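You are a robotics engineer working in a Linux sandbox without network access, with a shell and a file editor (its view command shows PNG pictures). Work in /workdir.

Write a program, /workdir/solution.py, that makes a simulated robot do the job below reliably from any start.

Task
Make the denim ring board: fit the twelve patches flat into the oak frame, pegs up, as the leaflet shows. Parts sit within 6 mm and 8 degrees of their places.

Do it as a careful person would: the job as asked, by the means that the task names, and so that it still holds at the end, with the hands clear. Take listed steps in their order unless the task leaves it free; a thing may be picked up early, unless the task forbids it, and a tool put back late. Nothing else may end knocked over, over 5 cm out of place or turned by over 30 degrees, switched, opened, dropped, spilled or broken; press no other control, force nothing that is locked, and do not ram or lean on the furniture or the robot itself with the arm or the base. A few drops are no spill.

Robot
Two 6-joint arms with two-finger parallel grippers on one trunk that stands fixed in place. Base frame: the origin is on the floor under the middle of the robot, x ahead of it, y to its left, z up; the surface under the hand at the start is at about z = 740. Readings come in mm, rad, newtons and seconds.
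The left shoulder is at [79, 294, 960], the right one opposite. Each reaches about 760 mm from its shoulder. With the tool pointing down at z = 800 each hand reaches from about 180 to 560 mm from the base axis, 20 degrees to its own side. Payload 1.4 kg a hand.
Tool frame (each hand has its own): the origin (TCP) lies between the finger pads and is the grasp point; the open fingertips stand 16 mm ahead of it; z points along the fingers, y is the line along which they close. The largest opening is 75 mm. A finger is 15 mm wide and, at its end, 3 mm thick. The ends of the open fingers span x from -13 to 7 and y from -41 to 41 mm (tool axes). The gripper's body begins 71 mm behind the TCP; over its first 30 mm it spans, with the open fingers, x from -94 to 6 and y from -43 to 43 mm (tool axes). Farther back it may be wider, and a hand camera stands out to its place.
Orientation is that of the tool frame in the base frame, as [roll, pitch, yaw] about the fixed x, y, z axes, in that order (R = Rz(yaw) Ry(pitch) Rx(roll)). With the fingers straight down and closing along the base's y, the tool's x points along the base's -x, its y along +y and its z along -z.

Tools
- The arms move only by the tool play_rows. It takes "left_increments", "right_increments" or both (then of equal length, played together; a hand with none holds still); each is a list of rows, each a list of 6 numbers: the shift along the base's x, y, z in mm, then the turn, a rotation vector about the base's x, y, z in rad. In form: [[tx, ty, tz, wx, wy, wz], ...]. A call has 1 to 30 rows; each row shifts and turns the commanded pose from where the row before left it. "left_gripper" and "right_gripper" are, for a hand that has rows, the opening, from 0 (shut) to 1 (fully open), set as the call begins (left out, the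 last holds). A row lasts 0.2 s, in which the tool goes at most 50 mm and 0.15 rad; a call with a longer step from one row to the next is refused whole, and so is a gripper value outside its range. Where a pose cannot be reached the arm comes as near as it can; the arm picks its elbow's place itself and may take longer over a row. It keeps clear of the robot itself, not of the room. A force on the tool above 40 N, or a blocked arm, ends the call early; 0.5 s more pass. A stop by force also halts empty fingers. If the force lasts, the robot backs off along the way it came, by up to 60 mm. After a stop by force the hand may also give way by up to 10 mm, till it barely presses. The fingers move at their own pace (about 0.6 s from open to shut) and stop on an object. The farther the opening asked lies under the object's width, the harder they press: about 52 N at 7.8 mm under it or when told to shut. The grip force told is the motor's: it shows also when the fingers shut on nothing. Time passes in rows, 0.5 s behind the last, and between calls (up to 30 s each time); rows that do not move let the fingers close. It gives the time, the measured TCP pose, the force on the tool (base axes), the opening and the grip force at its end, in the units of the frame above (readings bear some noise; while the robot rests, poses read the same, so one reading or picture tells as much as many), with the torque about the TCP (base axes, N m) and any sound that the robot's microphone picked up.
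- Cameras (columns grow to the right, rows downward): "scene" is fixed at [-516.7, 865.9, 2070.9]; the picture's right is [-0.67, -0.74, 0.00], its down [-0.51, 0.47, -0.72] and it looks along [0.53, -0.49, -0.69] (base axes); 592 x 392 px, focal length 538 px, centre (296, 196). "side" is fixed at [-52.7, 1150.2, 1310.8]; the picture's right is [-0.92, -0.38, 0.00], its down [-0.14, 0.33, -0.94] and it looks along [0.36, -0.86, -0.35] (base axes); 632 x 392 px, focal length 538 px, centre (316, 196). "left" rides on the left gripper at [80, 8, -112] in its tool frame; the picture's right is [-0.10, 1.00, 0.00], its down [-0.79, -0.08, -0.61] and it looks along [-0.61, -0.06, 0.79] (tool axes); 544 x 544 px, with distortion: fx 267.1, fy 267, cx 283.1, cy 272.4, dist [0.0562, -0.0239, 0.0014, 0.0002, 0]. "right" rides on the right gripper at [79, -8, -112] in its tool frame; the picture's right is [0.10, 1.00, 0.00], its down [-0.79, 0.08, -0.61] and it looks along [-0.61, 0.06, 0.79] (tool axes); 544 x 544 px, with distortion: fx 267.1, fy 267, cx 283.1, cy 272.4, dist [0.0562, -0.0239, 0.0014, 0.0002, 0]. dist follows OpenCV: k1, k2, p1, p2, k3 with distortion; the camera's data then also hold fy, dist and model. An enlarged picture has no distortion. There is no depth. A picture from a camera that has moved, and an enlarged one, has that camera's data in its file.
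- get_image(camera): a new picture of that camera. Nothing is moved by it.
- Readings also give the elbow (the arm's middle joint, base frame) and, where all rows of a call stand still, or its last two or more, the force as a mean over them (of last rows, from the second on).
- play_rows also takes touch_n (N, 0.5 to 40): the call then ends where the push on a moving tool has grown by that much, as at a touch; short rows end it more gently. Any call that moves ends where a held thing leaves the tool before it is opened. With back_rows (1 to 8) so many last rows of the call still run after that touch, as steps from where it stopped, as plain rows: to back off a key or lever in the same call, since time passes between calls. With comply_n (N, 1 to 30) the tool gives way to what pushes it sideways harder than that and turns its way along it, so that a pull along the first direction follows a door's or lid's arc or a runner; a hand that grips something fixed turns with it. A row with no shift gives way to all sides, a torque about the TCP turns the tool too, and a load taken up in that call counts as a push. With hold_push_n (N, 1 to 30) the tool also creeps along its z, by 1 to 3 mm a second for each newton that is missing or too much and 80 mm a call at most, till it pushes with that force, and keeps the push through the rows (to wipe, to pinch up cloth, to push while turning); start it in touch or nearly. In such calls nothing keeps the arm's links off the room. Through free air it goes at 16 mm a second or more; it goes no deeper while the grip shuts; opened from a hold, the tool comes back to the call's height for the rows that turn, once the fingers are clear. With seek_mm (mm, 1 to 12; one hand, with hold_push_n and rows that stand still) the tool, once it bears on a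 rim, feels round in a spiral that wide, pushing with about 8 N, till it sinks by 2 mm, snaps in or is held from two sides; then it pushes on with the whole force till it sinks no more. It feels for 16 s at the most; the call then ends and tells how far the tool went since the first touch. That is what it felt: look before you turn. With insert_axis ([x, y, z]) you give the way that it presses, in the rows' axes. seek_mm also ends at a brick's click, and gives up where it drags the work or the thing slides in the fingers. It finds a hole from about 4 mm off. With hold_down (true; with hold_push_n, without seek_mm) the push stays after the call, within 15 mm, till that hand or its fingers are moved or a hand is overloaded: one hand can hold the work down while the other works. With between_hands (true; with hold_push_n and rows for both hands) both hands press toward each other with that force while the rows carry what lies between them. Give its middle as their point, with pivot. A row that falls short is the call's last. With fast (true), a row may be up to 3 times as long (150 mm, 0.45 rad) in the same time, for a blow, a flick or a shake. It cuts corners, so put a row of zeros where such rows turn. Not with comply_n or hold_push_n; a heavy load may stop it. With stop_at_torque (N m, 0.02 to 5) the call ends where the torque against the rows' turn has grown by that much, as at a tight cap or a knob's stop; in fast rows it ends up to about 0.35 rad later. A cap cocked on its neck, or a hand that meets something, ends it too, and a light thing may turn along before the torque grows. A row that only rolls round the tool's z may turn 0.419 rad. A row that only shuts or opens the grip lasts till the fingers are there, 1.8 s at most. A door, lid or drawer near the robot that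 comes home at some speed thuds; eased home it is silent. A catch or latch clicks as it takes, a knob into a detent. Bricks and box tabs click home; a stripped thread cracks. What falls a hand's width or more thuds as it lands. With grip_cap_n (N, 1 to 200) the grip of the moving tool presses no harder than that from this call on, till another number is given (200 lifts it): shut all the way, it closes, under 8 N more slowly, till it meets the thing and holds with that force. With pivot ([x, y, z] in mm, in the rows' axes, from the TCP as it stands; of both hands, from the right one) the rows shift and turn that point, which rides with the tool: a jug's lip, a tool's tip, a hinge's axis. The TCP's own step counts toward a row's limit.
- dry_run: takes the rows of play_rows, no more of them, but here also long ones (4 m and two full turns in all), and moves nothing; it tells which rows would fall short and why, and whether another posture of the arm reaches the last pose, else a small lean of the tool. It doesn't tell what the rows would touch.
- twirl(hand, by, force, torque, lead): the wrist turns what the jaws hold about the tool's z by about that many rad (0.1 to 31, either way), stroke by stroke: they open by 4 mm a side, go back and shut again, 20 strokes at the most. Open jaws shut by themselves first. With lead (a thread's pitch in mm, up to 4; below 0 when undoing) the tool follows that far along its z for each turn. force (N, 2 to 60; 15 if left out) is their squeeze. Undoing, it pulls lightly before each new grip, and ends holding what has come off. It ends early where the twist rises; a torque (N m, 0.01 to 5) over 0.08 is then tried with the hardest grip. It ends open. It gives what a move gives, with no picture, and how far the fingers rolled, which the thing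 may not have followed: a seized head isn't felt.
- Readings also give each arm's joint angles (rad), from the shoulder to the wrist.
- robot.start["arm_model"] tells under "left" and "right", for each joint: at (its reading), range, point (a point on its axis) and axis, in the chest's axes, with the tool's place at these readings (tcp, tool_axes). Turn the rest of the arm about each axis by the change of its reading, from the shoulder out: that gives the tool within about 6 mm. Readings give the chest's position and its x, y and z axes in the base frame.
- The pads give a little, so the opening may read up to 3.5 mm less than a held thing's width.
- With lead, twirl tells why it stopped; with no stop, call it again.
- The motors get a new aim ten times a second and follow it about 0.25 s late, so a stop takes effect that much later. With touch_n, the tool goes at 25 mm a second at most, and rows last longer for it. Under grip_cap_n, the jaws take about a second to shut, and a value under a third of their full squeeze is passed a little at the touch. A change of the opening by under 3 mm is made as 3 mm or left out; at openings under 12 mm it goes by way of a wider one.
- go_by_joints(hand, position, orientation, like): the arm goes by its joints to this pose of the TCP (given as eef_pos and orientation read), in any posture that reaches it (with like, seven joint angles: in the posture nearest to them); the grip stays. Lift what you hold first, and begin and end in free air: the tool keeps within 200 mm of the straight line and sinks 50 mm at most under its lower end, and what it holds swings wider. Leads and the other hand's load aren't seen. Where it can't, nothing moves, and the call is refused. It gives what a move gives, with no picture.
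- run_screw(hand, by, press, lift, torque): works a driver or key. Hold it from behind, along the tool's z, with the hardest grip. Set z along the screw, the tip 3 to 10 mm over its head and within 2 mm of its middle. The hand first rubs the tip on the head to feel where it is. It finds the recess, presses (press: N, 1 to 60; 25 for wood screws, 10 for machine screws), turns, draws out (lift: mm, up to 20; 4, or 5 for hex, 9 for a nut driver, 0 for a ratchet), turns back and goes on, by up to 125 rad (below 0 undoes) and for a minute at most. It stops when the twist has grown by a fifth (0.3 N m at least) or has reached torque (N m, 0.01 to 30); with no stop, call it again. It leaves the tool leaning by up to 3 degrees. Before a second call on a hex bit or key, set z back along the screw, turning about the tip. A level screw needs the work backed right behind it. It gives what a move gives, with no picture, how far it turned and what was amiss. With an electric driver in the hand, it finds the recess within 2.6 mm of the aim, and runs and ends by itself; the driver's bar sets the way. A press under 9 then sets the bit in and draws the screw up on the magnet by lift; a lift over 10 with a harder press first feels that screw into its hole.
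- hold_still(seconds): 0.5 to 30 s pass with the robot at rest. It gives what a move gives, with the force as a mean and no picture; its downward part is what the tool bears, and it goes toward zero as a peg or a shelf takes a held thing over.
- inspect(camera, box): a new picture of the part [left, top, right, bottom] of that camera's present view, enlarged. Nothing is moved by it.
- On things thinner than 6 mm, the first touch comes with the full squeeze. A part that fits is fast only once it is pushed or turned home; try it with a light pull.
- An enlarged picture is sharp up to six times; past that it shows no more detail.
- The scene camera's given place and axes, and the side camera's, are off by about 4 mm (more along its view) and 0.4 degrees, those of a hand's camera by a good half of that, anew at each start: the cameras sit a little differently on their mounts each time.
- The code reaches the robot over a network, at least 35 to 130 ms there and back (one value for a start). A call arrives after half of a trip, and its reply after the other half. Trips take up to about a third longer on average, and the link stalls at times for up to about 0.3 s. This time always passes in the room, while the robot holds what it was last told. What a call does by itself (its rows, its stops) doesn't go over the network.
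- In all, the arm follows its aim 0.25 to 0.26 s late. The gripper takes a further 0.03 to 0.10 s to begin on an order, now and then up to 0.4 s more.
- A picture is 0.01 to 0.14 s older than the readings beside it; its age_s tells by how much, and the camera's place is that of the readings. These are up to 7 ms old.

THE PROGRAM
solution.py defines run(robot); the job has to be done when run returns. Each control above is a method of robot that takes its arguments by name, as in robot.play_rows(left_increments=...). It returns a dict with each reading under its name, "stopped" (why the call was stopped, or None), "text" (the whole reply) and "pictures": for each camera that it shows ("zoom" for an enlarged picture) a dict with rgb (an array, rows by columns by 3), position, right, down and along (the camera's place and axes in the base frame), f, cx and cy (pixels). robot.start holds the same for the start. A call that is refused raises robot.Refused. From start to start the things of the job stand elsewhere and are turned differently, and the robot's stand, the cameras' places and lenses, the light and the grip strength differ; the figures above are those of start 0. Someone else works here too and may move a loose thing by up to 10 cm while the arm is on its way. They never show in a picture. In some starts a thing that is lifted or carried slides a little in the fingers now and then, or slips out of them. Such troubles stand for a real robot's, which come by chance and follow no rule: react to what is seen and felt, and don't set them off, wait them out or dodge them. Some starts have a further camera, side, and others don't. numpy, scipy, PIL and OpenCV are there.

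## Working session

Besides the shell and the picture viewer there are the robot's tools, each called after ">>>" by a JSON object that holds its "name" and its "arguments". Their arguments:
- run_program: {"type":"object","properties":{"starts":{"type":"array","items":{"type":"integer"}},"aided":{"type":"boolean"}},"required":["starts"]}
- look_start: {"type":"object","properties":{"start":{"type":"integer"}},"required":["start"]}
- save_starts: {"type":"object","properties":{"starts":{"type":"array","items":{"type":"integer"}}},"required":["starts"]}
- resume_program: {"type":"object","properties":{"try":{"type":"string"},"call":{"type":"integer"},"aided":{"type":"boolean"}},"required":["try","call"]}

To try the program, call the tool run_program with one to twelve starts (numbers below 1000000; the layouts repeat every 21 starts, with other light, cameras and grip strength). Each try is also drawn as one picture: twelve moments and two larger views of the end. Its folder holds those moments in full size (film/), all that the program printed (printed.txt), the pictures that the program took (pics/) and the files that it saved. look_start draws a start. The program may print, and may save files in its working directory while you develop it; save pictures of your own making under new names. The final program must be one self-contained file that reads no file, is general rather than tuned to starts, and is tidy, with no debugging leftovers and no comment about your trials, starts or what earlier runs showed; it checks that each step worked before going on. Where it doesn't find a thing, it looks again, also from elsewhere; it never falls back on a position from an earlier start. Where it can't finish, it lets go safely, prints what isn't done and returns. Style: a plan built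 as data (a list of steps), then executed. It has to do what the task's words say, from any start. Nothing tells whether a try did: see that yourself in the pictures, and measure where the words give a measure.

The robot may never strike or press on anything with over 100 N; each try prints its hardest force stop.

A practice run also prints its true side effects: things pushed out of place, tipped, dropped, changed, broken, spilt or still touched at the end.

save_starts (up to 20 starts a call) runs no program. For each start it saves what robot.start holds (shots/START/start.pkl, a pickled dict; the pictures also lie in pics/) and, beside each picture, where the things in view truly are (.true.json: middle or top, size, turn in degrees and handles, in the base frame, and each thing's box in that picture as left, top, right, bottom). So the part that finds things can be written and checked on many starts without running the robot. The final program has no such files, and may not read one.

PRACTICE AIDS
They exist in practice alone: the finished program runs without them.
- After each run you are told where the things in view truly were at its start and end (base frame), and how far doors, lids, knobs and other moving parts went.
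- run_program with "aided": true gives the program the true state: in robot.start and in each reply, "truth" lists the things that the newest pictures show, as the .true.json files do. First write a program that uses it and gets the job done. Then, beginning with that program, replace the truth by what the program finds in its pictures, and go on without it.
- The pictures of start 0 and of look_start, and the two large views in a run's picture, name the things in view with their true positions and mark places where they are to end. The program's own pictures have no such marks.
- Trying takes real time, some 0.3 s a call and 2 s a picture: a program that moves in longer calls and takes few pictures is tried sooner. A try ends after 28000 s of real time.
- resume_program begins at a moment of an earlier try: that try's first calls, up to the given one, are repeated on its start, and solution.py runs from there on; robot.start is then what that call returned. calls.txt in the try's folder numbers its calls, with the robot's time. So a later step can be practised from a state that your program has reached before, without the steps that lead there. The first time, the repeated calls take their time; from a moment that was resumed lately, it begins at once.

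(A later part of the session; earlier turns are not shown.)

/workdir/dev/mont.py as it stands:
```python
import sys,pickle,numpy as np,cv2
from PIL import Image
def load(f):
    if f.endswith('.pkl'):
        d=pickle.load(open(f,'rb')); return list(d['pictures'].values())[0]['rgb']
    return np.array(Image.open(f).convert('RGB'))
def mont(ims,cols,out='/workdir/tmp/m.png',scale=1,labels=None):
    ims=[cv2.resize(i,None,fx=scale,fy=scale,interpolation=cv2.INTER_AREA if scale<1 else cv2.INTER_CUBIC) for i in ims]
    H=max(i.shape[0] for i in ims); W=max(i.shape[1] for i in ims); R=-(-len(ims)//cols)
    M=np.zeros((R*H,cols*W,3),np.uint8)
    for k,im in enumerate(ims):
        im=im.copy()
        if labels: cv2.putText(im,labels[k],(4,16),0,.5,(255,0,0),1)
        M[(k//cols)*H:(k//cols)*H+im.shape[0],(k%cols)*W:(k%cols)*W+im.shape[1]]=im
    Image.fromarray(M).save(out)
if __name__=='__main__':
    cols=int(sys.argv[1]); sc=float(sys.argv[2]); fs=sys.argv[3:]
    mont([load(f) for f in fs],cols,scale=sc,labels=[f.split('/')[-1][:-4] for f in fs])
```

>>> {"name": "run_program", "arguments": {"starts": [105,106,108,109,111,113,114,115,116,112,122,119], "aided": true}}

```text
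start 105: the program ran to its end; ended at 877 s after 712 calls; force stops 0; side effects: none; picture: runs/029_start105/film.png
truly, at the start (base frame, mm): dark denim patch middle [501.0, -233.0, 758.0], turned 42.0 degrees; pale denim patch middle [621.0, 365.0, 758.0], turned -27.0 degrees; grey denim patch middle [477.0, -405.0, 758.0], turned -71.0 degrees; cream denim patch middle [314.0, -36.0, 758.0], turned -130.0 degrees; grey denim patch middle [527.0, 392.0, 758.0], turned 173.0 degrees; cream denim patch middle [350.0, -409.0, 758.0], turned 163.0 degrees; dark denim patch middle [511.0, 182.0, 758.0], turned -94.0 degrees; pale denim patch middle [293.0, -271.0, 758.0], turned -133.0 degrees; pale denim patch middle [774.0, -365.0, 758.0], turned 80.0 degrees; dark denim patch middle [362.0, 217.0, 758.0], turned -145.0 degrees; cream denim patch middle [699.0, -207.0, 758.0], turned -173.0 degrees; grey denim patch middle [369.0, 345.0, 758.0], turned 141.0 degrees; oak frame middle [510.0, -20.0, 749.0], turned -90.0 degrees
truly, at the end (base frame, mm): dark denim patch middle [446.0, 61.0, 767.0], turned -90.0 degrees; pale denim patch middle [450.0, 5.0, 767.0], turned -90.0 degrees; grey denim patch middle [452.0, -61.0, 767.0], turned -90.0 degrees; cream denim patch middle [457.0, -109.0, 767.0], turned -90.0 degrees; grey denim patch middle [511.0, 69.0, 767.0], turned -90.0 degrees; cream denim patch middle [510.0, 24.0, 767.0], turned -90.0 degrees; dark denim patch middle [512.0, -37.0, 767.0], turned -90.0 degrees; pale denim patch middle [511.0, -99.0, 767.0], turned -90.0 degrees; pale denim patch middle [573.0, 62.0, 767.0], turned -90.0 degrees; dark denim patch middle [572.0, 7.0, 767.0], turned -90.0 degrees;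 cream denim patch middle [568.0, -59.0, 767.0], turned -90.0 degrees; grey denim patch middle [567.0, -109.0, 767.0], turned -90.0 degrees; red square mop pad middle [480.0, 595.0, 753.0], turned -100.0 degrees; red square mop pad middle [555.0, 592.0, 753.0], turned -76.0 degrees
306 trouble cream patch 2 of row 1 the patch doesn't show in the hand
All twelve patches lie flat at their places.
calls 712 cpu 72

start 106: the program ran to its end; ended at 772 s after 620 calls; force stops 0; side effects: none; picture: runs/029_start106/film.png
truly, at the start (base frame, mm): dark denim patch middle [544.0, -309.0, 758.0], turned 47.0 degrees; pale denim patch middle [659.0, 107.0, 758.0], turned -146.0 degrees; grey denim patch middle [579.0, -421.0, 758.0], turned -59.0 degrees; cream denim patch middle [445.0, 82.0, 758.0], turned 147.0 degrees; grey denim patch middle [752.0, 239.0, 758.0], turned 126.0 degrees; cream denim patch middle [473.0, -477.0, 758.0], turned -70.0 degrees; dark denim patch middle [551.0, 145.0, 758.0], turned -78.0 degrees; pale denim patch middle [310.0, -401.0, 758.0], turned 26.0 degrees; pale denim patch middle [427.0, -346.0, 758.0], turned 160.0 degrees; dark denim patch middle [548.0, 278.0, 758.0], turned 46.0 degrees; cream denim patch middle [720.0, -449.0, 758.0], turned 20.0 degrees; grey denim patch middle [332.0, 101.0, 758.0], turned 96.0 degrees; red square mop pad middle [480.0, 495.0, 753.0], turned -100.0 degrees; oak frame middle [510.0, -120.0, 749.0], turned -90.0 degrees; red square mop pad middle [555.0, 492.0, 753.0], turned -76.0 degrees; teal square mop pad middle [477.0, 570.0, 753.0], turned -82.0 degrees
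truly, at the end (base frame, mm): dark denim patch middle [445.0, -39.0, 767.0], turned -90.0 degrees; pale denim patch middle [450.0, -96.0, 767.0], turned -90.0 degrees; grey denim patch middle [451.0, -157.0, 767.0], turned -90.0 degrees; cream denim patch middle [458.0, -209.0, 767.0], turned -90.0 degrees; grey denim patch middle [510.0, -30.0, 767.0], turned -90.0 degrees; cream denim patch middle [510.0, -76.0, 767.0], turned -90.0 degrees; dark denim patch middle [512.0, -136.0, 767.0], turned -90.0 degrees; pale denim patch middle [511.0, -198.0, 767.0], turned -90.0 degrees; pale denim patch middle [573.0, -37.0, 767.0], turned -90.0 degrees; dark denim patch middle [571.0, -93.0, 767.0], turned -90.0 degrees; cream denim patch middle [568.0, -158.0, 767.0], turned -90.0 degrees; grey denim patch middle [567.0, -208.0, 767.0], turned -90.0 degrees; red square mop pad middle [480.0, 495.0, 753.0], turned -100.0 degrees; teal square mop pad middle [477.0, 570.0, 753.0], turned -82.0 degrees; red square mop pad middle [555.0, 492.0, 753.0], turned -76.0 degrees; teal square mop pad middle [553.0, 568.0, 753.0], turned -85.0 degrees
204 TAKEN [ 440. -340.]
467 found #11 [507.4 -354.9 740.4 49.0 0.3] TRUE[510.0 -355.0 740.0 49.0 0.0]
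All twelve patches lie flat at their places.
calls 620 cpu 51

start 108: the program ran to its end; ended at 750 s after 612 calls; force stops 0; side effects: none; picture: runs/029_start108/film.png
truly, at the start (base frame, mm): dark denim patch middle [292.0, -216.0, 758.0], turned 57.0 degrees; pale denim patch middle [661.0, 140.0, 758.0], turned -131.0 degrees; grey denim patch middle [464.0, -390.0, 758.0], turned 138.0 degrees; cream denim patch middle [382.0, 155.0, 758.0], turned -111.0 degrees; grey denim patch middle [646.0, 237.0, 758.0], turned -83.0 degrees; cream denim patch middle [336.0, -512.0, 758.0], turned 173.0 degrees; dark denim patch middle [542.0, 128.0, 758.0], turned 18.0 degrees; pale denim patch middle [722.0, -366.0, 758.0], turned 59.0 degrees; pale denim patch middle [570.0, -339.0, 758.0], turned 45.0 degrees; dark denim patch middle [507.0, 244.0, 758.0], turned -151.0 degrees; cream denim patch middle [428.0, -283.0, 758.0], turned 173.0 degrees; grey denim patch middle [573.0, 348.0, 758.0], turned -8.0 degrees; oak frame middle [510.0, -70.0, 749.0], turned -90.0 degrees
truly, at the end (base frame, mm): dark denim patch middle [446.0, 11.0, 767.0], turned -90.0 degrees; pale denim patch middle [450.0, -46.0, 767.0], turned -90.0 degrees; grey denim patch middle [453.0, -109.0, 767.0], turned -90.0 degrees; cream denim patch middle [458.0, -159.0, 767.0], turned -90.0 degrees; grey denim patch middle [511.0, 19.0, 767.0], turned -90.0 degrees; cream denim patch middle [510.0, -26.0, 767.0], turned -90.0 degrees; dark denim patch middle [512.0, -86.0, 767.0], turned -90.0 degrees; pale denim patch middle [511.0, -149.0, 767.0], turned -90.0 degrees; pale denim patch middle [573.0, 13.0, 767.0], turned -90.0 degrees; dark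 denim patch middle [572.0, -43.0, 767.0], turned -90.0 degrees; cream denim patch middle [568.0, -108.0, 767.0], turned -90.0 degrees; grey denim patch middle [567.0, -159.0, 767.0], turned -90.0 degrees
140 STOP stopped in row 20 (right hand): the held thing left the tool; the commanded pose is now the measured one
140 trouble pale patch 4 of row 1 the patch slipped out of the fingers
145 found #3 [293.0 -71.2 739.9 -179.3 0.2] TRUE[287.0 -74.0 740.0 -180.0 0.0]
All twelve patches lie flat at their places.
calls 612 cpu 57

start 109: the program ran to its end; ended at 804 s after 652 calls; force stops 0; side effects: none; picture: runs/029_start109/film.png
truly, at the start (base frame, mm): dark denim patch middle [511.0, -310.0, 758.0], turned 8.0 degrees; pale denim patch middle [663.0, 110.0, 758.0], turned 128.0 degrees; grey denim patch middle [475.0, -475.0, 758.0], turned 39.0 degrees; cream denim patch middle [388.0, 138.0, 758.0], turned 160.0 degrees; grey denim patch middle [585.0, 268.0, 758.0], turned 100.0 degrees; cream denim patch middle [302.0, -493.0, 758.0], turned -15.0 degrees; dark denim patch middle [542.0, 154.0, 758.0], turned -98.0 degrees; pale denim patch middle [301.0, -292.0, 758.0], turned 4.0 degrees; pale denim patch middle [643.0, -585.0, 758.0], turned 26.0 degrees; dark denim patch middle [481.0, 277.0, 758.0], turned 91.0 degrees; cream denim patch middle [633.0, -377.0, 758.0], turned -98.0 degrees; grey denim patch middle [401.0, 241.0, 758.0], turned 99.0 degrees; red square mop pad middle [480.0, 495.0, 753.0], turned -100.0 degrees; teal square mop pad middle [477.0, 570.0, 753.0], turned -82.0 degrees; red square mop pad middle [555.0, 492.0, 753.0], turned -76.0 degrees; teal square mop pad middle [553.0, 568.0, 753.0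], turned -85.0 degrees
truly, at the end (base frame, mm): dark denim patch middle [446.0, -38.0, 767.0], turned -90.0 degrees; pale denim patch middle [450.0, -96.0, 767.0], turned -90.0 degrees; grey denim patch middle [455.0, -160.0, 767.0], turned -90.0 degrees; cream denim patch middle [458.0, -208.0, 767.0], turned -90.0 degrees; grey denim patch middle [511.0, -30.0, 767.0], turned -90.0 degrees; cream denim patch middle [511.0, -75.0, 767.0], turned -90.0 degrees; dark denim patch middle [512.0, -138.0, 767.0], turned -90.0 degrees; pale denim patch middle [511.0, -198.0, 767.0], turned -90.0 degrees; pale denim patch middle [573.0, -37.0, 767.0], turned -90.0 degrees; dark denim patch middle [572.0, -93.0, 767.0], turned -90.0 degrees; cream denim patch middle [568.0, -158.0, 767.0], turned -90.0 degrees; grey denim patch middle [567.0, -208.0, 767.0], turned -90.0 degrees; red square mop pad middle [480.0, 495.0, 753.0], turned -100.0 degrees; teal square mop pad middle [477.0, 570.0, 753.0], turned -82.0 degrees; red square mop pad middle [555.0, 492.0, 753.0], turned -76.0 degrees; teal square mop pad middle [553.0, 568.0, 753.0], turned -85.0 degrees
All twelve patches lie flat at their places.
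calls 652 cpu 57

start 111: the program ran to its end; ended at 764 s after 639 calls; force stops 0; side effects: none; picture: runs/029_start111/film.png
truly, at the start (base frame, mm): dark denim patch middle [512.0, -146.0, 758.0], turned -101.0 degrees; pale denim patch middle [674.0, 291.0, 758.0], turned -99.0 degrees; grey denim patch middle [561.0, -275.0, 758.0], turned 28.0 degrees; cream denim patch middle [336.0, 207.0, 758.0], turned -10.0 degrees; grey denim patch middle [718.0, 483.0, 758.0], turned -47.0 degrees; cream denim patch middle [445.0, -299.0, 758.0], turned -99.0 degrees; dark denim patch middle [557.0, 277.0, 758.0], turned 3.0 degrees; pale denim patch middle [262.0, -224.0, 758.0], turned -73.0 degrees; pale denim patch middle [753.0, -317.0, 758.0], turned 61.0 degrees; dark denim patch middle [585.0, 471.0, 758.0], turned -171.0 degrees; cream denim patch middle [658.0, -157.0, 758.0], turned -103.0 degrees; grey denim patch middle [368.0, 483.0, 758.0], turned -7.0 degrees; oak frame middle [510.0, 80.0, 749.0], turned -90.0 degrees
truly, at the end (base frame, mm): dark denim patch middle [445.0, 163.0, 767.0], turned -90.0 degrees; pale denim patch middle [448.0, 106.0, 767.0], turned -90.0 degrees; grey denim patch middle [453.0, 42.0, 767.0], turned -90.0 degrees; cream denim patch middle [454.0, -7.0, 767.0], turned -90.0 degrees; grey denim patch middle [509.0, 171.0, 767.0], turned -90.0 degrees; cream denim patch middle [509.0, 126.0, 767.0], turned -90.0 degrees; dark denim patch middle [511.0, 63.0, 767.0], turned -90.0 degrees; pale denim patch middle [510.0, 3.0, 767.0], turned -90.0 degrees; pale denim patch middle [572.0, 164.0, 767.0], turned -90.0 degrees; dark denim patch middle [570.0, 109.0, 767.0], turned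 -90.0 degrees; cream denim patch middle [567.0, 43.0, 767.0], turned -90.0 degrees; grey denim patch middle [566.0, -7.0, 767.0], turned -90.0 degrees; red square mop pad middle [480.0, 695.0, 753.0], turned -100.0 degrees
All twelve patches lie flat at their places.
calls 639 cpu 59

start 113: the program ran to its end; ended at 829 s after 630 calls; force stops 0; side effects: none; picture: runs/029_start113/film.png
truly, at the start (base frame, mm): dark denim patch middle [637.0, -449.0, 758.0], turned -93.0 degrees; pale denim patch middle [658.0, 197.0, 758.0], turned -90.0 degrees; grey denim patch middle [647.0, -274.0, 758.0], turned 133.0 degrees; cream denim patch middle [403.0, 199.0, 758.0], turned -126.0 degrees; grey denim patch middle [689.0, 359.0, 758.0], turned -28.0 degrees; cream denim patch middle [512.0, -246.0, 758.0], turned -95.0 degrees; dark denim patch middle [525.0, 306.0, 758.0], turned -60.0 degrees; pale denim patch middle [313.0, -48.0, 758.0], turned 30.0 degrees; pale denim patch middle [435.0, -376.0, 758.0], turned 0.0 degrees; dark denim patch middle [494.0, 474.0, 758.0], turned -81.0 degrees; cream denim patch middle [363.0, -271.0, 758.0], turned 38.0 degrees; grey denim patch middle [296.0, 356.0, 758.0], turned -32.0 degrees; oak frame middle [510.0, -20.0, 749.0], turned -90.0 degrees; red square mop pad middle [480.0, 595.0, 753.0], turned -100.0 degrees
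truly, at the end (base frame, mm): dark denim patch middle [445.0, 62.0, 767.0], turned -90.0 degrees; pale denim patch middle [449.0, 3.0, 767.0], turned -90.0 degrees; grey denim patch middle [453.0, -58.0, 767.0], turned -90.0 degrees; cream denim patch middle [458.0, -108.0, 767.0], turned -90.0 degrees; grey denim patch middle [510.0, 70.0, 767.0], turned -90.0 degrees; cream denim patch middle [509.0, 25.0, 767.0], turned -90.0 degrees; dark denim patch middle [511.0, -36.0, 767.0], turned -89.0 degrees; pale denim patch middle [511.0, -98.0, 767.0], turned -90.0 degrees; pale denim patch middle [572.0, 63.0, 767.0], turned -90.0 degrees; dark denim patch middle [571.0, 8.0, 767.0], turned -90.0 degrees; cream denim patch middle [568.0, -58.0, 767.0], turned -90.0 degrees; grey denim patch middle [566.0, -108.0, 767.0], turned -90.0 degrees; red square mop pad middle [480.0, 595.0, 753.0], turned -100.0 degrees; teal square mop pad middle [477.0, 670.0, 753.0], turned -82.0 degrees; red square mop pad middle [555.0, 592.0, 753.0], turned -76.0 degrees; teal square mop pad middle [553.0, 668.0, 753.0], turned -85.0 degrees
All twelve patches lie flat at their places.
calls 630 cpu 63

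start 114: the program ran to its end; ended at 934 s after 748 calls; force stops 0; side effects: none; picture: runs/029_start114/film.png
truly, at the start (base frame, mm): dark denim patch middle [250.0, -224.0, 758.0], turned -122.0 degrees; pale denim patch middle [520.0, 337.0, 758.0], turned 166.0 degrees; grey denim patch middle [579.0, -370.0, 758.0], turned -70.0 degrees; cream denim patch middle [648.0, 350.0, 758.0], turned 171.0 degrees; grey denim patch middle [671.0, 250.0, 758.0], turned 115.0 degrees; cream denim patch middle [406.0, -436.0, 758.0], turned -159.0 degrees; dark denim patch middle [491.0, 191.0, 758.0], turned 135.0 degrees; pale denim patch middle [501.0, -248.0, 758.0], turned 72.0 degrees; pale denim patch middle [657.0, -503.0, 758.0], turned -22.0 degrees; dark denim patch middle [501.0, 468.0, 758.0], turned -28.0 degrees; cream denim patch middle [717.0, -341.0, 758.0], turned 168.0 degrees; grey denim patch middle [315.0, 248.0, 758.0], turned -62.0 degrees; oak frame middle [510.0, -20.0, 749.0], turned -90.0 degrees; red square mop pad middle [480.0, 595.0, 753.0], turned -100.0 degrees
truly, at the end (base frame, mm): dark denim patch middle [250.0, -224.0, 758.0], turned -122.0 degrees; pale denim patch middle [367.0, -234.0, 759.0], turned 155.0 degrees; grey denim patch middle [579.0, -370.0, 758.0], turned -70.0 degrees; cream denim patch middle [268.0, 20.0, 759.0], turned -15.0 degrees; grey denim patch middle [511.0, 69.0, 767.0], turned -90.0 degrees; cream denim patch middle [511.0, 24.0, 767.0], turned -90.0 degrees; dark denim patch middle [512.0, -37.0, 767.0], turned -90.0 degrees; pale denim patch middle [511.0, -98.0, 767.0], turned -90.0 degrees; pale denim patch middle [573.0, 62.0, 767.0], turned -90.0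 degrees; dark denim patch middle [572.0, 5.0, 767.0], turned -90.0 degrees; cream denim patch middle [568.0, -58.0, 767.0], turned -90.0 degrees; grey denim patch middle [567.0, -109.0, 767.0], turned -90.0 degrees; red square mop pad middle [480.0, 595.0, 753.0], turned -100.0 degrees; teal square mop pad middle [477.0, 670.0, 753.0], turned -82.0 degrees; red square mop pad middle [555.0, 592.0, 753.0], turned -76.0 degrees
128 TAKEN [360. 180.]
133 TAKEN [280. 300.]
142 trouble pale patch 4 of row 1 the arm was stopped on its way
147 TAKEN [360. 180.]
152 TAKEN [280. 300.]
168 found #3 [286.8 172.1 739.7 2.8 0.9] TRUE[287.0 169.0 740.0 3.0 0.0]
518 STOP stopped in row 7 (right hand): the arm was blocked (forearm on something outside); the commanded pose is now the measured one
544 found #8 [512.2 342.8 757.7 -115.9 22.8] TRUE[648.0 350.0 740.0 171.0 0.0]
594 trouble cream patch 1 of row 3 the patch keeps catching on an edge
618 trouble cream patch 1 of row 3 the arm was stopped on its way
621 trouble cream patch 1 of row 3 the arm was stopped on its way
624 trouble cream patch 1 of row 3 the arm was stopped on its way
627 trouble cream patch 1 of row 3 the arm was stopped on its way
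678 found #8 [651.2 353.3 740.1 171.5 0.2] TRUE[648.0 350.0 740.0 171.0 0.0]
698 trouble cream patch 1 of row 3 the arm was stopped on its way
701 trouble cream patch 1 of row 3 the arm was stopped on its way
704 trouble cream patch 1 of row 3 the arm was stopped on its way
744 trouble cream patch 1 of row 3 the arm was stopped on its way
Could not fit the cream patch 1 of row 3: the arm was stopped on its way.
Not done: fit the cream patch 1 of row 3; fit the dark patch 4 of row 3; fit the pale patch 3 of row 3; fit the grey patch 2 of row 3; check row 3
calls 748 cpu 65

start 115: the program ran to its end; ended at 774 s after 629 calls; force stops 0; side effects: none; picture: runs/029_start115/film.png
truly, at the start (base frame, mm): dark denim patch middle [308.0, -75.0, 758.0], turned 128.0 degrees; pale denim patch middle [667.0, 45.0, 758.0], turned 71.0 degrees; grey denim patch middle [651.0, -337.0, 758.0], turned -97.0 degrees; cream denim patch middle [261.0, 377.0, 758.0], turned -14.0 degrees; grey denim patch middle [593.0, 347.0, 758.0], turned -129.0 degrees; cream denim patch middle [286.0, -377.0, 758.0], turned 164.0 degrees; dark denim patch middle [308.0, 38.0, 758.0], turned 73.0 degrees; pale denim patch middle [406.0, -265.0, 758.0], turned -84.0 degrees; pale denim patch middle [535.0, -417.0, 758.0], turned 130.0 degrees; dark denim patch middle [454.0, 419.0, 758.0], turned -65.0 degrees; cream denim patch middle [542.0, -191.0, 758.0], turned 106.0 degrees; grey denim patch middle [730.0, 402.0, 758.0], turned -95.0 degrees; oak frame middle [510.0, 30.0, 749.0], turned -90.0 degrees; red square mop pad middle [480.0, 645.0, 753.0], turned -100.0 degrees
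truly, at the end (base frame, mm): dark denim patch middle [448.0, 112.0, 767.0], turned -90.0 degrees; pale denim patch middle [453.0, 55.0, 767.0], turned -90.0 degrees; grey denim patch middle [452.0, -7.0, 767.0], turned -90.0 degrees; cream denim patch middle [456.0, -58.0, 767.0], turned -90.0 degrees; grey denim patch middle [511.0, 120.0, 767.0], turned -90.0 degrees; cream denim patch middle [510.0, 75.0, 767.0], turned -91.0 degrees; dark denim patch middle [512.0, 13.0, 767.0], turned -90.0 degrees; pale denim patch middle [511.0, -48.0, 767.0], turned -90.0 degrees; pale denim patch middle [573.0, 113.0, 767.0], turned -90.0 degrees; dark denim patch middle [572.0, 58.0, 767.0], turned -90.0 degrees; cream denim patch middle [568.0, -8.0, 767.0], turned -90.0 degrees; grey denim patch middle [567.0, -58.0, 767.0], turned -90.0 degrees; red square mop pad middle [480.0, 645.0, 753.0], turned -100.0 degrees; red square mop pad middle [555.0, 642.0, 753.0], turned -76.0 degrees; teal square mop pad middle [477.0, 720.0, 753.0], turned -82.0 degrees
All twelve patches lie flat at their places.
calls 629 cpu 62

start 116: the program ran to its end; ended at 866 s after 663 calls; force stops 0; side effects: none; picture: runs/029_start116/film.png
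truly, at the start (base frame, mm): dark denim patch middle [557.0, -221.0, 758.0], turned -38.0 degrees; pale denim patch middle [729.0, 326.0, 758.0], turned -25.0 degrees; grey denim patch middle [645.0, -326.0, 758.0], turned 173.0 degrees; cream denim patch middle [292.0, 87.0, 758.0], turned -169.0 degrees; grey denim patch middle [473.0, 360.0, 758.0], turned -178.0 degrees; cream denim patch middle [346.0, -348.0, 758.0], turned -11.0 degrees; dark denim patch middle [496.0, 226.0, 758.0], turned -180.0 degrees; pale denim patch middle [274.0, -161.0, 758.0], turned 90.0 degrees; pale denim patch middle [656.0, -167.0, 758.0], turned 70.0 degrees; dark denim patch middle [417.0, 490.0, 758.0], turned 88.0 degrees; cream denim patch middle [447.0, -222.0, 758.0], turned 70.0 degrees; grey denim patch middle [605.0, 443.0, 758.0], turned 86.0 degrees; oak frame middle [510.0, 30.0, 749.0], turned -90.0 degrees
truly, at the end (base frame, mm): dark denim patch middle [447.0, 112.0, 767.0], turned -90.0 degrees; pale denim patch middle [450.0, 54.0, 767.0], turned -90.0 degrees; grey denim patch middle [452.0, -8.0, 767.0], turned -90.0 degrees; cream denim patch middle [457.0, -58.0, 767.0], turned -90.0 degrees; grey denim patch middle [511.0, 120.0, 767.0], turned -90.0 degrees; cream denim patch middle [510.0, 75.0, 767.0], turned -90.0 degrees; dark denim patch middle [512.0, 15.0, 767.0], turned -90.0 degrees; pale denim patch middle [511.0, -47.0, 767.0], turned -90.0 degrees; pale denim patch middle [573.0, 113.0, 767.0], turned -90.0 degrees; dark denim patch middle [572.0, 58.0, 767.0], turned -90.0 degrees; cream denim patch middle [568.0, -5.0, 767.0], turned -90.0 degrees; grey denim patch middle [567.0, -58.0, 767.0], turned -90.0 degrees; red square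 mop pad middle [480.0, 645.0, 753.0], turned -100.0 degrees; red square mop pad middle [555.0, 642.0, 753.0], turned -76.0 degrees; teal square mop pad middle [477.0, 720.0, 753.0], turned -82.0 degrees
All twelve patches lie flat at their places.
calls 663 cpu 62

start 112: the program ran to its end; ended at 121 s after 108 calls; force stops 0; side effects: none; picture: runs/029_start112/film.png
truly, at the start (base frame, mm): dark denim patch middle [400.0, -314.0, 758.0], turned -11.0 degrees; pale denim patch middle [680.0, 154.0, 758.0], turned -66.0 degrees; grey denim patch middle [674.0, -283.0, 758.0], turned 86.0 degrees; cream denim patch middle [567.0, 143.0, 758.0], turned -85.0 degrees; grey denim patch middle [794.0, 193.0, 758.0], turned 100.0 degrees; cream denim patch middle [483.0, -434.0, 758.0], turned 53.0 degrees; dark denim patch middle [512.0, 298.0, 758.0], turned -69.0 degrees; pale denim patch middle [339.0, -147.0, 758.0], turned -139.0 degrees; pale denim patch middle [566.0, -614.0, 758.0], turned 57.0 degrees; dark denim patch middle [291.0, 0.0, 758.0], turned 50.0 degrees; cream denim patch middle [611.0, -413.0, 758.0], turned -77.0 degrees; grey denim patch middle [360.0, 311.0, 758.0], turned 39.0 degrees; oak frame middle [510.0, -120.0, 749.0], turned -90.0 degrees; red square mop pad middle [480.0, 495.0, 753.0], turned -100.0 degrees; red square mop pad middle [555.0, 492.0, 753.0], turned -76.0 degrees
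truly, at the end (base frame, mm): dark denim patch middle [400.0, -314.0, 758.0], turned -11.0 degrees; pale denim patch middle [680.0, 154.0, 758.0], turned -66.0 degrees; grey denim patch middle [674.0, -283.0, 758.0], turned 86.0 degrees; cream denim patch middle [567.0, 143.0, 758.0], turned -85.0 degrees; grey denim patch middle [794.0, 193.0, 758.0], turned 100.0 degrees; cream denim patch middle [483.0, -434.0, 758.0], turned 53.0 degrees; dark denim patch middle [512.0, 298.0, 758.0], turned -69.0 degrees; pale denim patch middle [339.0, -147.0, 758.0], turned -139.0 degrees; pale denim patch middle [566.0, -614.0, 758.0], turned 57.0 degrees; dark denim patch middle [291.0, 0.0, 758.0], turned 50.0 degrees; cream denim patch middle [611.0, -413.0, 758.0], turned -77.0 degrees; grey denim patch middle [360.0, 311.0, 758.0], turned 39.0 degrees; red square mop pad middle [480.0, 495.0, 753.0], turned -100.0 degrees; teal square mop pad middle [477.0, 570.0, 753.0], turned -82.0 degrees; red square mop pad middle [555.0, 492.0, 753.0], turned -76.0 degrees; teal square mop pad middle [553.0, 568.0, 753.0], turned -85.0 degrees
Could not calibrate the arms: the left camera doesn't make out the frame.
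Not done: calibrate the arms; find the patches; fit the grey patch 1 of row 1; fit the pale patch 4 of row 1; fit the dark patch 3 of row 1; fit the cream patch 2 of row 1; check row 1; fit the pale patch 1 of row 2; fit the grey patch 4 of row 2; fit the dark patch 2 of row 2; fit the cream patch 3 of row 2; check row 2; fit the cream patch 1 of row 3; fit the dark patch 4 of row 3; fit the pale patch 3 of row 3; fit the grey patch 2 of row 3; check row 3
calls 108 cpu 10

start 122: the program ran to its end; ended at 802 s after 633 calls; force stops 0; side effects: none; picture: runs/029_start122/film.png
truly, at the start (base frame, mm): dark denim patch middle [534.0, -212.0, 758.0], turned -137.0 degrees; pale denim patch middle [675.0, 244.0, 758.0], turned -88.0 degrees; grey denim patch middle [402.0, -302.0, 758.0], turned 120.0 degrees; cream denim patch middle [524.0, 265.0, 758.0], turned 11.0 degrees; grey denim patch middle [730.0, 410.0, 758.0], turned -46.0 degrees; cream denim patch middle [466.0, -426.0, 758.0], turned -167.0 degrees; dark denim patch middle [556.0, 400.0, 758.0], turned -21.0 degrees; pale denim patch middle [350.0, -124.0, 758.0], turned -71.0 degrees; pale denim patch middle [784.0, -340.0, 758.0], turned -116.0 degrees; dark denim patch middle [369.0, 374.0, 758.0], turned -119.0 degrees; cream denim patch middle [664.0, -216.0, 758.0], turned 132.0 degrees; grey denim patch middle [288.0, 127.0, 758.0], turned 173.0 degrees
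truly, at the end (base frame, mm): dark denim patch middle [496.0, 113.0, 767.0], turned -90.0 degrees; pale denim patch middle [500.0, 56.0, 767.0], turned -90.0 degrees; grey denim patch middle [501.0, -7.0, 767.0], turned -90.0 degrees; cream denim patch middle [506.0, -57.0, 767.0], turned -90.0 degrees; grey denim patch middle [561.0, 121.0, 767.0], turned -90.0 degrees; cream denim patch middle [560.0, 74.0, 767.0], turned -90.0 degrees; dark denim patch middle [562.0, 14.0, 767.0], turned -90.0 degrees; pale denim patch middle [560.0, -47.0, 767.0], turned -90.0 degrees; pale denim patch middle [623.0, 114.0, 767.0], turned -90.0 degrees; dark denim patch middle [621.0, 58.0, 767.0], turned -90.0 degrees; cream denim patch middle [618.0, -7.0, 767.0], turned -90.0 degrees; grey denim patch middle [616.0, -57.0, 767.0], turned -90.0 degrees; red square mop pad middle [530.0, 645.0, 753.0], turned -100.0 degrees
All twelve patches lie flat at their places.
calls 633 cpu 60

start 119: the program ran to its end; ended at 857 s after 679 calls; force stops 0; side effects: none; picture: runs/029_start119/film.png
truly, at the start (base frame, mm): dark denim patch middle [310.0, -392.0, 758.0], turned 74.0 degrees; pale denim patch middle [587.0, 265.0, 758.0], turned -164.0 degrees; grey denim patch middle [435.0, -368.0, 758.0], turned 54.0 degrees; cream denim patch middle [669.0, 6.0, 758.0], turned 30.0 degrees; grey denim patch middle [650.0, 383.0, 758.0], turned 121.0 degrees; cream denim patch middle [547.0, -402.0, 758.0], turned -105.0 degrees; dark denim patch middle [484.0, 143.0, 758.0], turned 118.0 degrees; pale denim patch middle [315.0, -241.0, 758.0], turned 38.0 degrees; pale denim patch middle [692.0, -376.0, 758.0], turned 65.0 degrees; dark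 denim patch middle [467.0, 259.0, 758.0], turned -100.0 degrees; cream denim patch middle [552.0, -294.0, 758.0], turned 162.0 degrees; grey denim patch middle [409.0, 363.0, 758.0], turned -149.0 degrees; red square mop pad middle [480.0, 545.0, 753.0], turned -100.0 degrees; oak frame middle [510.0, -70.0, 749.0], turned -90.0 degrees; teal square mop pad middle [477.0, 620.0, 753.0], turned -82.0 degrees; red square mop pad middle [555.0, 542.0, 753.0], turned -76.0 degrees
truly, at the end (base frame, mm): dark denim patch middle [446.0, 12.0, 767.0], turned -90.0 degrees; pale denim patch middle [450.0, -45.0, 767.0], turned -90.0 degrees; grey denim patch middle [452.0, -107.0, 767.0], turned -90.0 degrees; cream denim patch middle [458.0, -158.0, 767.0], turned -90.0 degrees; grey denim patch middle [511.0, 20.0, 767.0], turned -90.0 degrees; cream denim patch middle [510.0, -25.0, 767.0], turned -90.0 degrees; dark denim patch middle [512.0, -87.0, 767.0], turned -90.0 degrees; pale denim patch middle [511.0, -148.0, 767.0], turned -90.0 degrees; pale denim patch middle [573.0, 13.0, 767.0], turned -90.0 degrees; dark denim patch middle [572.0, -42.0, 767.0], turned -90.0 degrees; cream denim patch middle [568.0, -108.0, 767.0], turned -90.0 degrees; grey denim patch middle [567.0, -158.0, 767.0], turned -90.0 degrees; red square mop pad middle [480.0, 545.0, 753.0], turned -100.0 degrees; teal square mop pad middle [477.0, 620.0, 753.0], turned -82.0 degrees; red square mop pad middle [555.0, 542.0, 753.0], turned -76.0 degrees; teal square mop pad middle [553.0, 618.0, 753.0], turned -85.0 degrees
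All twelve patches lie flat at their places.
calls 679 cpu 63
```

```bash
cd /workdir/dev; cat ../runs/029_start112/trace.txt; cat pic.py replay.py core.py; ls ../runs/029_start112/pics | grep png | tr '\n' ' '
```

```text
82 frame share 0.09 n 34
82 frame share 0.38 n 120
82 frame share 0.00 n 0
82 frame share 0.06 n 20
82 frame share 0.00 n 0
82 frame share 0.00 n 0
82 frame share 0.00 n 0
82 frame share 0.00 n 0
82 frame share 0.00 n 0
82 frame share 0.00 n 0
82 frame share 0.00 n 0
82 frame share 0.19 n 24
82 frame share 0.07 n 3
82 frame share 0.09 n 34
82 frame share 0.38 n 120
82 frame share 0.00 n 0
82 frame share 0.06 n 20
82 frame share 0.00 n 0
82 frame share 0.00 n 0
82 frame share 0.00 n 0
82 frame share 0.00 n 0
82 frame share 0.00 n 0
82 frame share 0.00 n 0
82 frame share 0.00 n 0
82 frame share 0.19 n 24
82 frame share 0.07 n 3
94 frame share 0.27 n 106
94 frame share 0.00 n 0
94 frame share 0.00 n 0
94 frame share 0.00 n 0
94 frame share 0.09 n 34
94 frame share 0.38 n 120
94 frame share 0.00 n 0
94 frame share 0.06 n 20
94 frame share 0.00 n 0
94 frame share 0.00 n 0
94 frame share 0.00 n 0
94 frame share 0.00 n 0
94 frame share 0.00 n 0
94 frame share 0.00 n 0
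94 frame share 0.00 n 0
94 frame share 0.19 n 24
94 frame share 0.07 n 3
94 frame share 0.27 n 106
94 frame share 0.00 n 0
94 frame share 0.00 n 0
94 frame share 0.00 n 0
94 frame share 0.09 n 34
94 frame share 0.38 n 120
94 frame share 0.00 n 0
94 frame share 0.06 n 20
94 frame share 0.00 n 0
94 frame share 0.00 n 0
94 frame share 0.00 n 0
94 frame share 0.00 n 0
94 frame share 0.00 n 0
94 frame share 0.00 n 0
94 frame share 0.00 n 0
94 frame share 0.19 n 24
94 frame share 0.07 n 3
106 frame share 0.27 n 98
106 frame share 0.00 n 0
106 frame share 0.00 n 0
106 frame share 0.00 n 0
106 frame share 0.27 n 106
106 frame share 0.00 n 0
106 frame share 0.00 n 0
106 frame share 0.00 n 0
106 frame share 0.09 n 34
106 frame share 0.38 n 120
106 frame share 0.00 n 0
106 frame share 0.06 n 20
106 frame share 0.00 n 0
106 frame share 0.00 n 0
106 frame share 0.00 n 0
106 frame share 0.00 n 0
106 frame share 0.00 n 0
106 frame share 0.00 n 0
106 frame share 0.00 n 0
106 frame share 0.19 n 24
106 frame share 0.07 n 3
106 frame share 0.27 n 98
106 frame share 0.00 n 0
106 frame share 0.00 n 0
106 frame share 0.00 n 0
106 frame share 0.27 n 106
106 frame share 0.00 n 0
106 frame share 0.00 n 0
106 frame share 0.00 n 0
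106 frame share 0.09 n 34
106 frame share 0.38 n 120
106 frame share 0.00 n 0
106 frame share 0.06 n 20
106 frame share 0.00 n 0
106 frame share 0.00 n 0
106 frame share 0.00 n 0
106 frame share 0.00 n 0
106 frame share 0.00 n 0
106 frame share 0.00 n 0
106 frame share 0.00 n 0
106 frame share 0.19 n 24
106 frame share 0.07 n 3
from core import *
import sys
log=loadrun(sys.argv[1]);cols=int(sys.argv[2]);sc=float(sys.argv[3]);ims=[];lab=[]
for c in map(int,sys.argv[4:]):
    for p in log[c][2].get('pictures',{}).values(): ims.append(withrgb(p)['rgb']);lab.append(str(c))
mont(ims,cols,scale=sc,labels=lab)
from core import *
class End(Exception): pass
class Replay:
    class Refused(Exception): pass
    def __init__(s,log,upto=10**9):
        s.log=log;s.i=0;s.upto=upto;s.start=s.fill(log[0][2])
    def fill(s,rep): return {**rep,'pictures':{k:withrgb(p) for k,p in rep.get('pictures',{}).items()}}
    def __getattr__(s,name):
        def call(**kw):
            if s.i+1>=len(s.log) or s.i+1>s.upto: raise End()
            s.i+=1;n,k,rep=s.log[s.i];assert n==name,(s.i,n,name)
            return s.fill(rep)
        return call
SIZES = [(69,47),(77,54),(71,58),(57,63),(53,84),(69,76),(79,67),(77,56),(67,52),(75,56),(79,62),(57,65)]
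def truth_of(truth,patch):
    a,b=SIZES[11-patch.row*4-patch.column]
    for t in truth or []:
        if "denim patch" in t["name"] and abs(t["size"][0]-a)+abs(t["size"][1]-b)<1.5: return t
def setup(run):
    """Workshop after calibration and recognition, from a run's first calls"""
    import core
    core.trace_log=lambda *a:None
    log=loadrun(run);r=Replay(log);shop=Workshop(r)
    for step in make_plan(shop)[:4]: step.action(*step.arguments)
    return log,shop,r
import glob as _g, pickle, os
for _f in sorted(_g.glob(os.path.dirname(os.path.abspath(__file__))+'/src/*.py')): exec(compile(open(_f).read(),_f,'exec'))
from mont import mont
np.set_printoptions(precision=2,suppress=True,linewidth=200)
def toolT(b,h): return pose(b[h+'_eef_pos'],Rotation.from_euler('xyz',b[h+'_orientation']).as_matrix())
def loadview(f,h=None):
    d=pickle.load(open(f,'rb'));k,p=list(d['pictures'].items())[0];h=h or k;b=d if h+'_eef_pos' in d else d['before']
    return View(p,h,toolT(b,h),b[h+'_grip_width']),d
def startof(st): return pickle.load(open(f'/workdir/shots/{st}/start.pkl','rb'))
def overlay(view,items,sc=1,mask=None,gain=1.):
    im=np.clip(cv2.resize(view.rgb,None,fx=sc,fy=sc,interpolation=cv2.INTER_CUBIC)*gain,0,255).astype('uint8')
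    for T,P,col in items:
        X=apply(T,P);ok=view.clear(X,mask)
        for u in (view.pixels(X)[ok]+.5)*sc-.5: cv2.circle(im,(int(u[0]*16),int(u[1]*16)),10,col,-1,cv2.LINE_AA,4)
    return im
from PIL import Image
def loadrun(d):
    """log entries with pictures filled in; views = [(call index, View)]"""
    d=d if d.startswith('/') else '/workdir/runs/'+d
    log=pickle.load(open(d+'/log.pk','rb'));files=[f for f in sorted(_g.glob(d+'/pics/*.png'),key=lambda f:int(f.split('/')[-1].split('_')[0])) if not f.split('/')[-1].startswith('000')]
    k=0
    for name,kw,rep in log:
        for cam,p in rep.get('pictures',{}).items():
            if name=='start': p['file']=f'{d}/pics/000_{cam}.png'
            else: p['file']=files[k];k+=1
    return log
def withrgb(p): return {**p,'rgb':np.array(Image.open(p['file']).convert('RGB'))}
def runviews(log):
    s=log[0][2];mount={h:inverse(toolT(s,h))@camera_pose(s['pictures'][h]) for h in HANDS};last=s;out=[];C={h:[] for h in HANDS}
    for i,(name,kw,rep) in enumerate(log):
        if 'left_grip_width' in rep: last=rep
        if name in('get_image','inspect') and kw['camera'] in HANDS:
            h=kw['camera'];p=withrgb(list(rep['pictures'].values())[0])
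            v=View(p,h,camera_pose(p)@inverse(mount[h]),last[h+'_grip_width'],p['f']/s['pictures'][h]['f'],np.median(C[h][:6],0) if len(C[h])>5 else None);C[h].append((v.table_hue,v.table_tint));v.call=i;v.truth=rep.get('truth');v.last=last;out.append(v)
    return out
000_left.png 000_right.png 000_scene.png 000_side.png 006_left.png 009_left.png 013_left.png 016_left.png 020_left.png 023_left.png 027_left.png 030_left.png 035_right.png 038_right.png 042_right.png 045_right.png 049_right.png 052_right.png 056_right.png 059_right.png 063_right.png 066_right.png 070_right.png 073_right.png 077_right.png 082_left.png 086_left.png 089_left.png 093_left.png 096_left.png 100_left.png 103_left.png 107_left.png 110_left.png 114_left.png 117_left.png 121_left.png 124_left.png 
```

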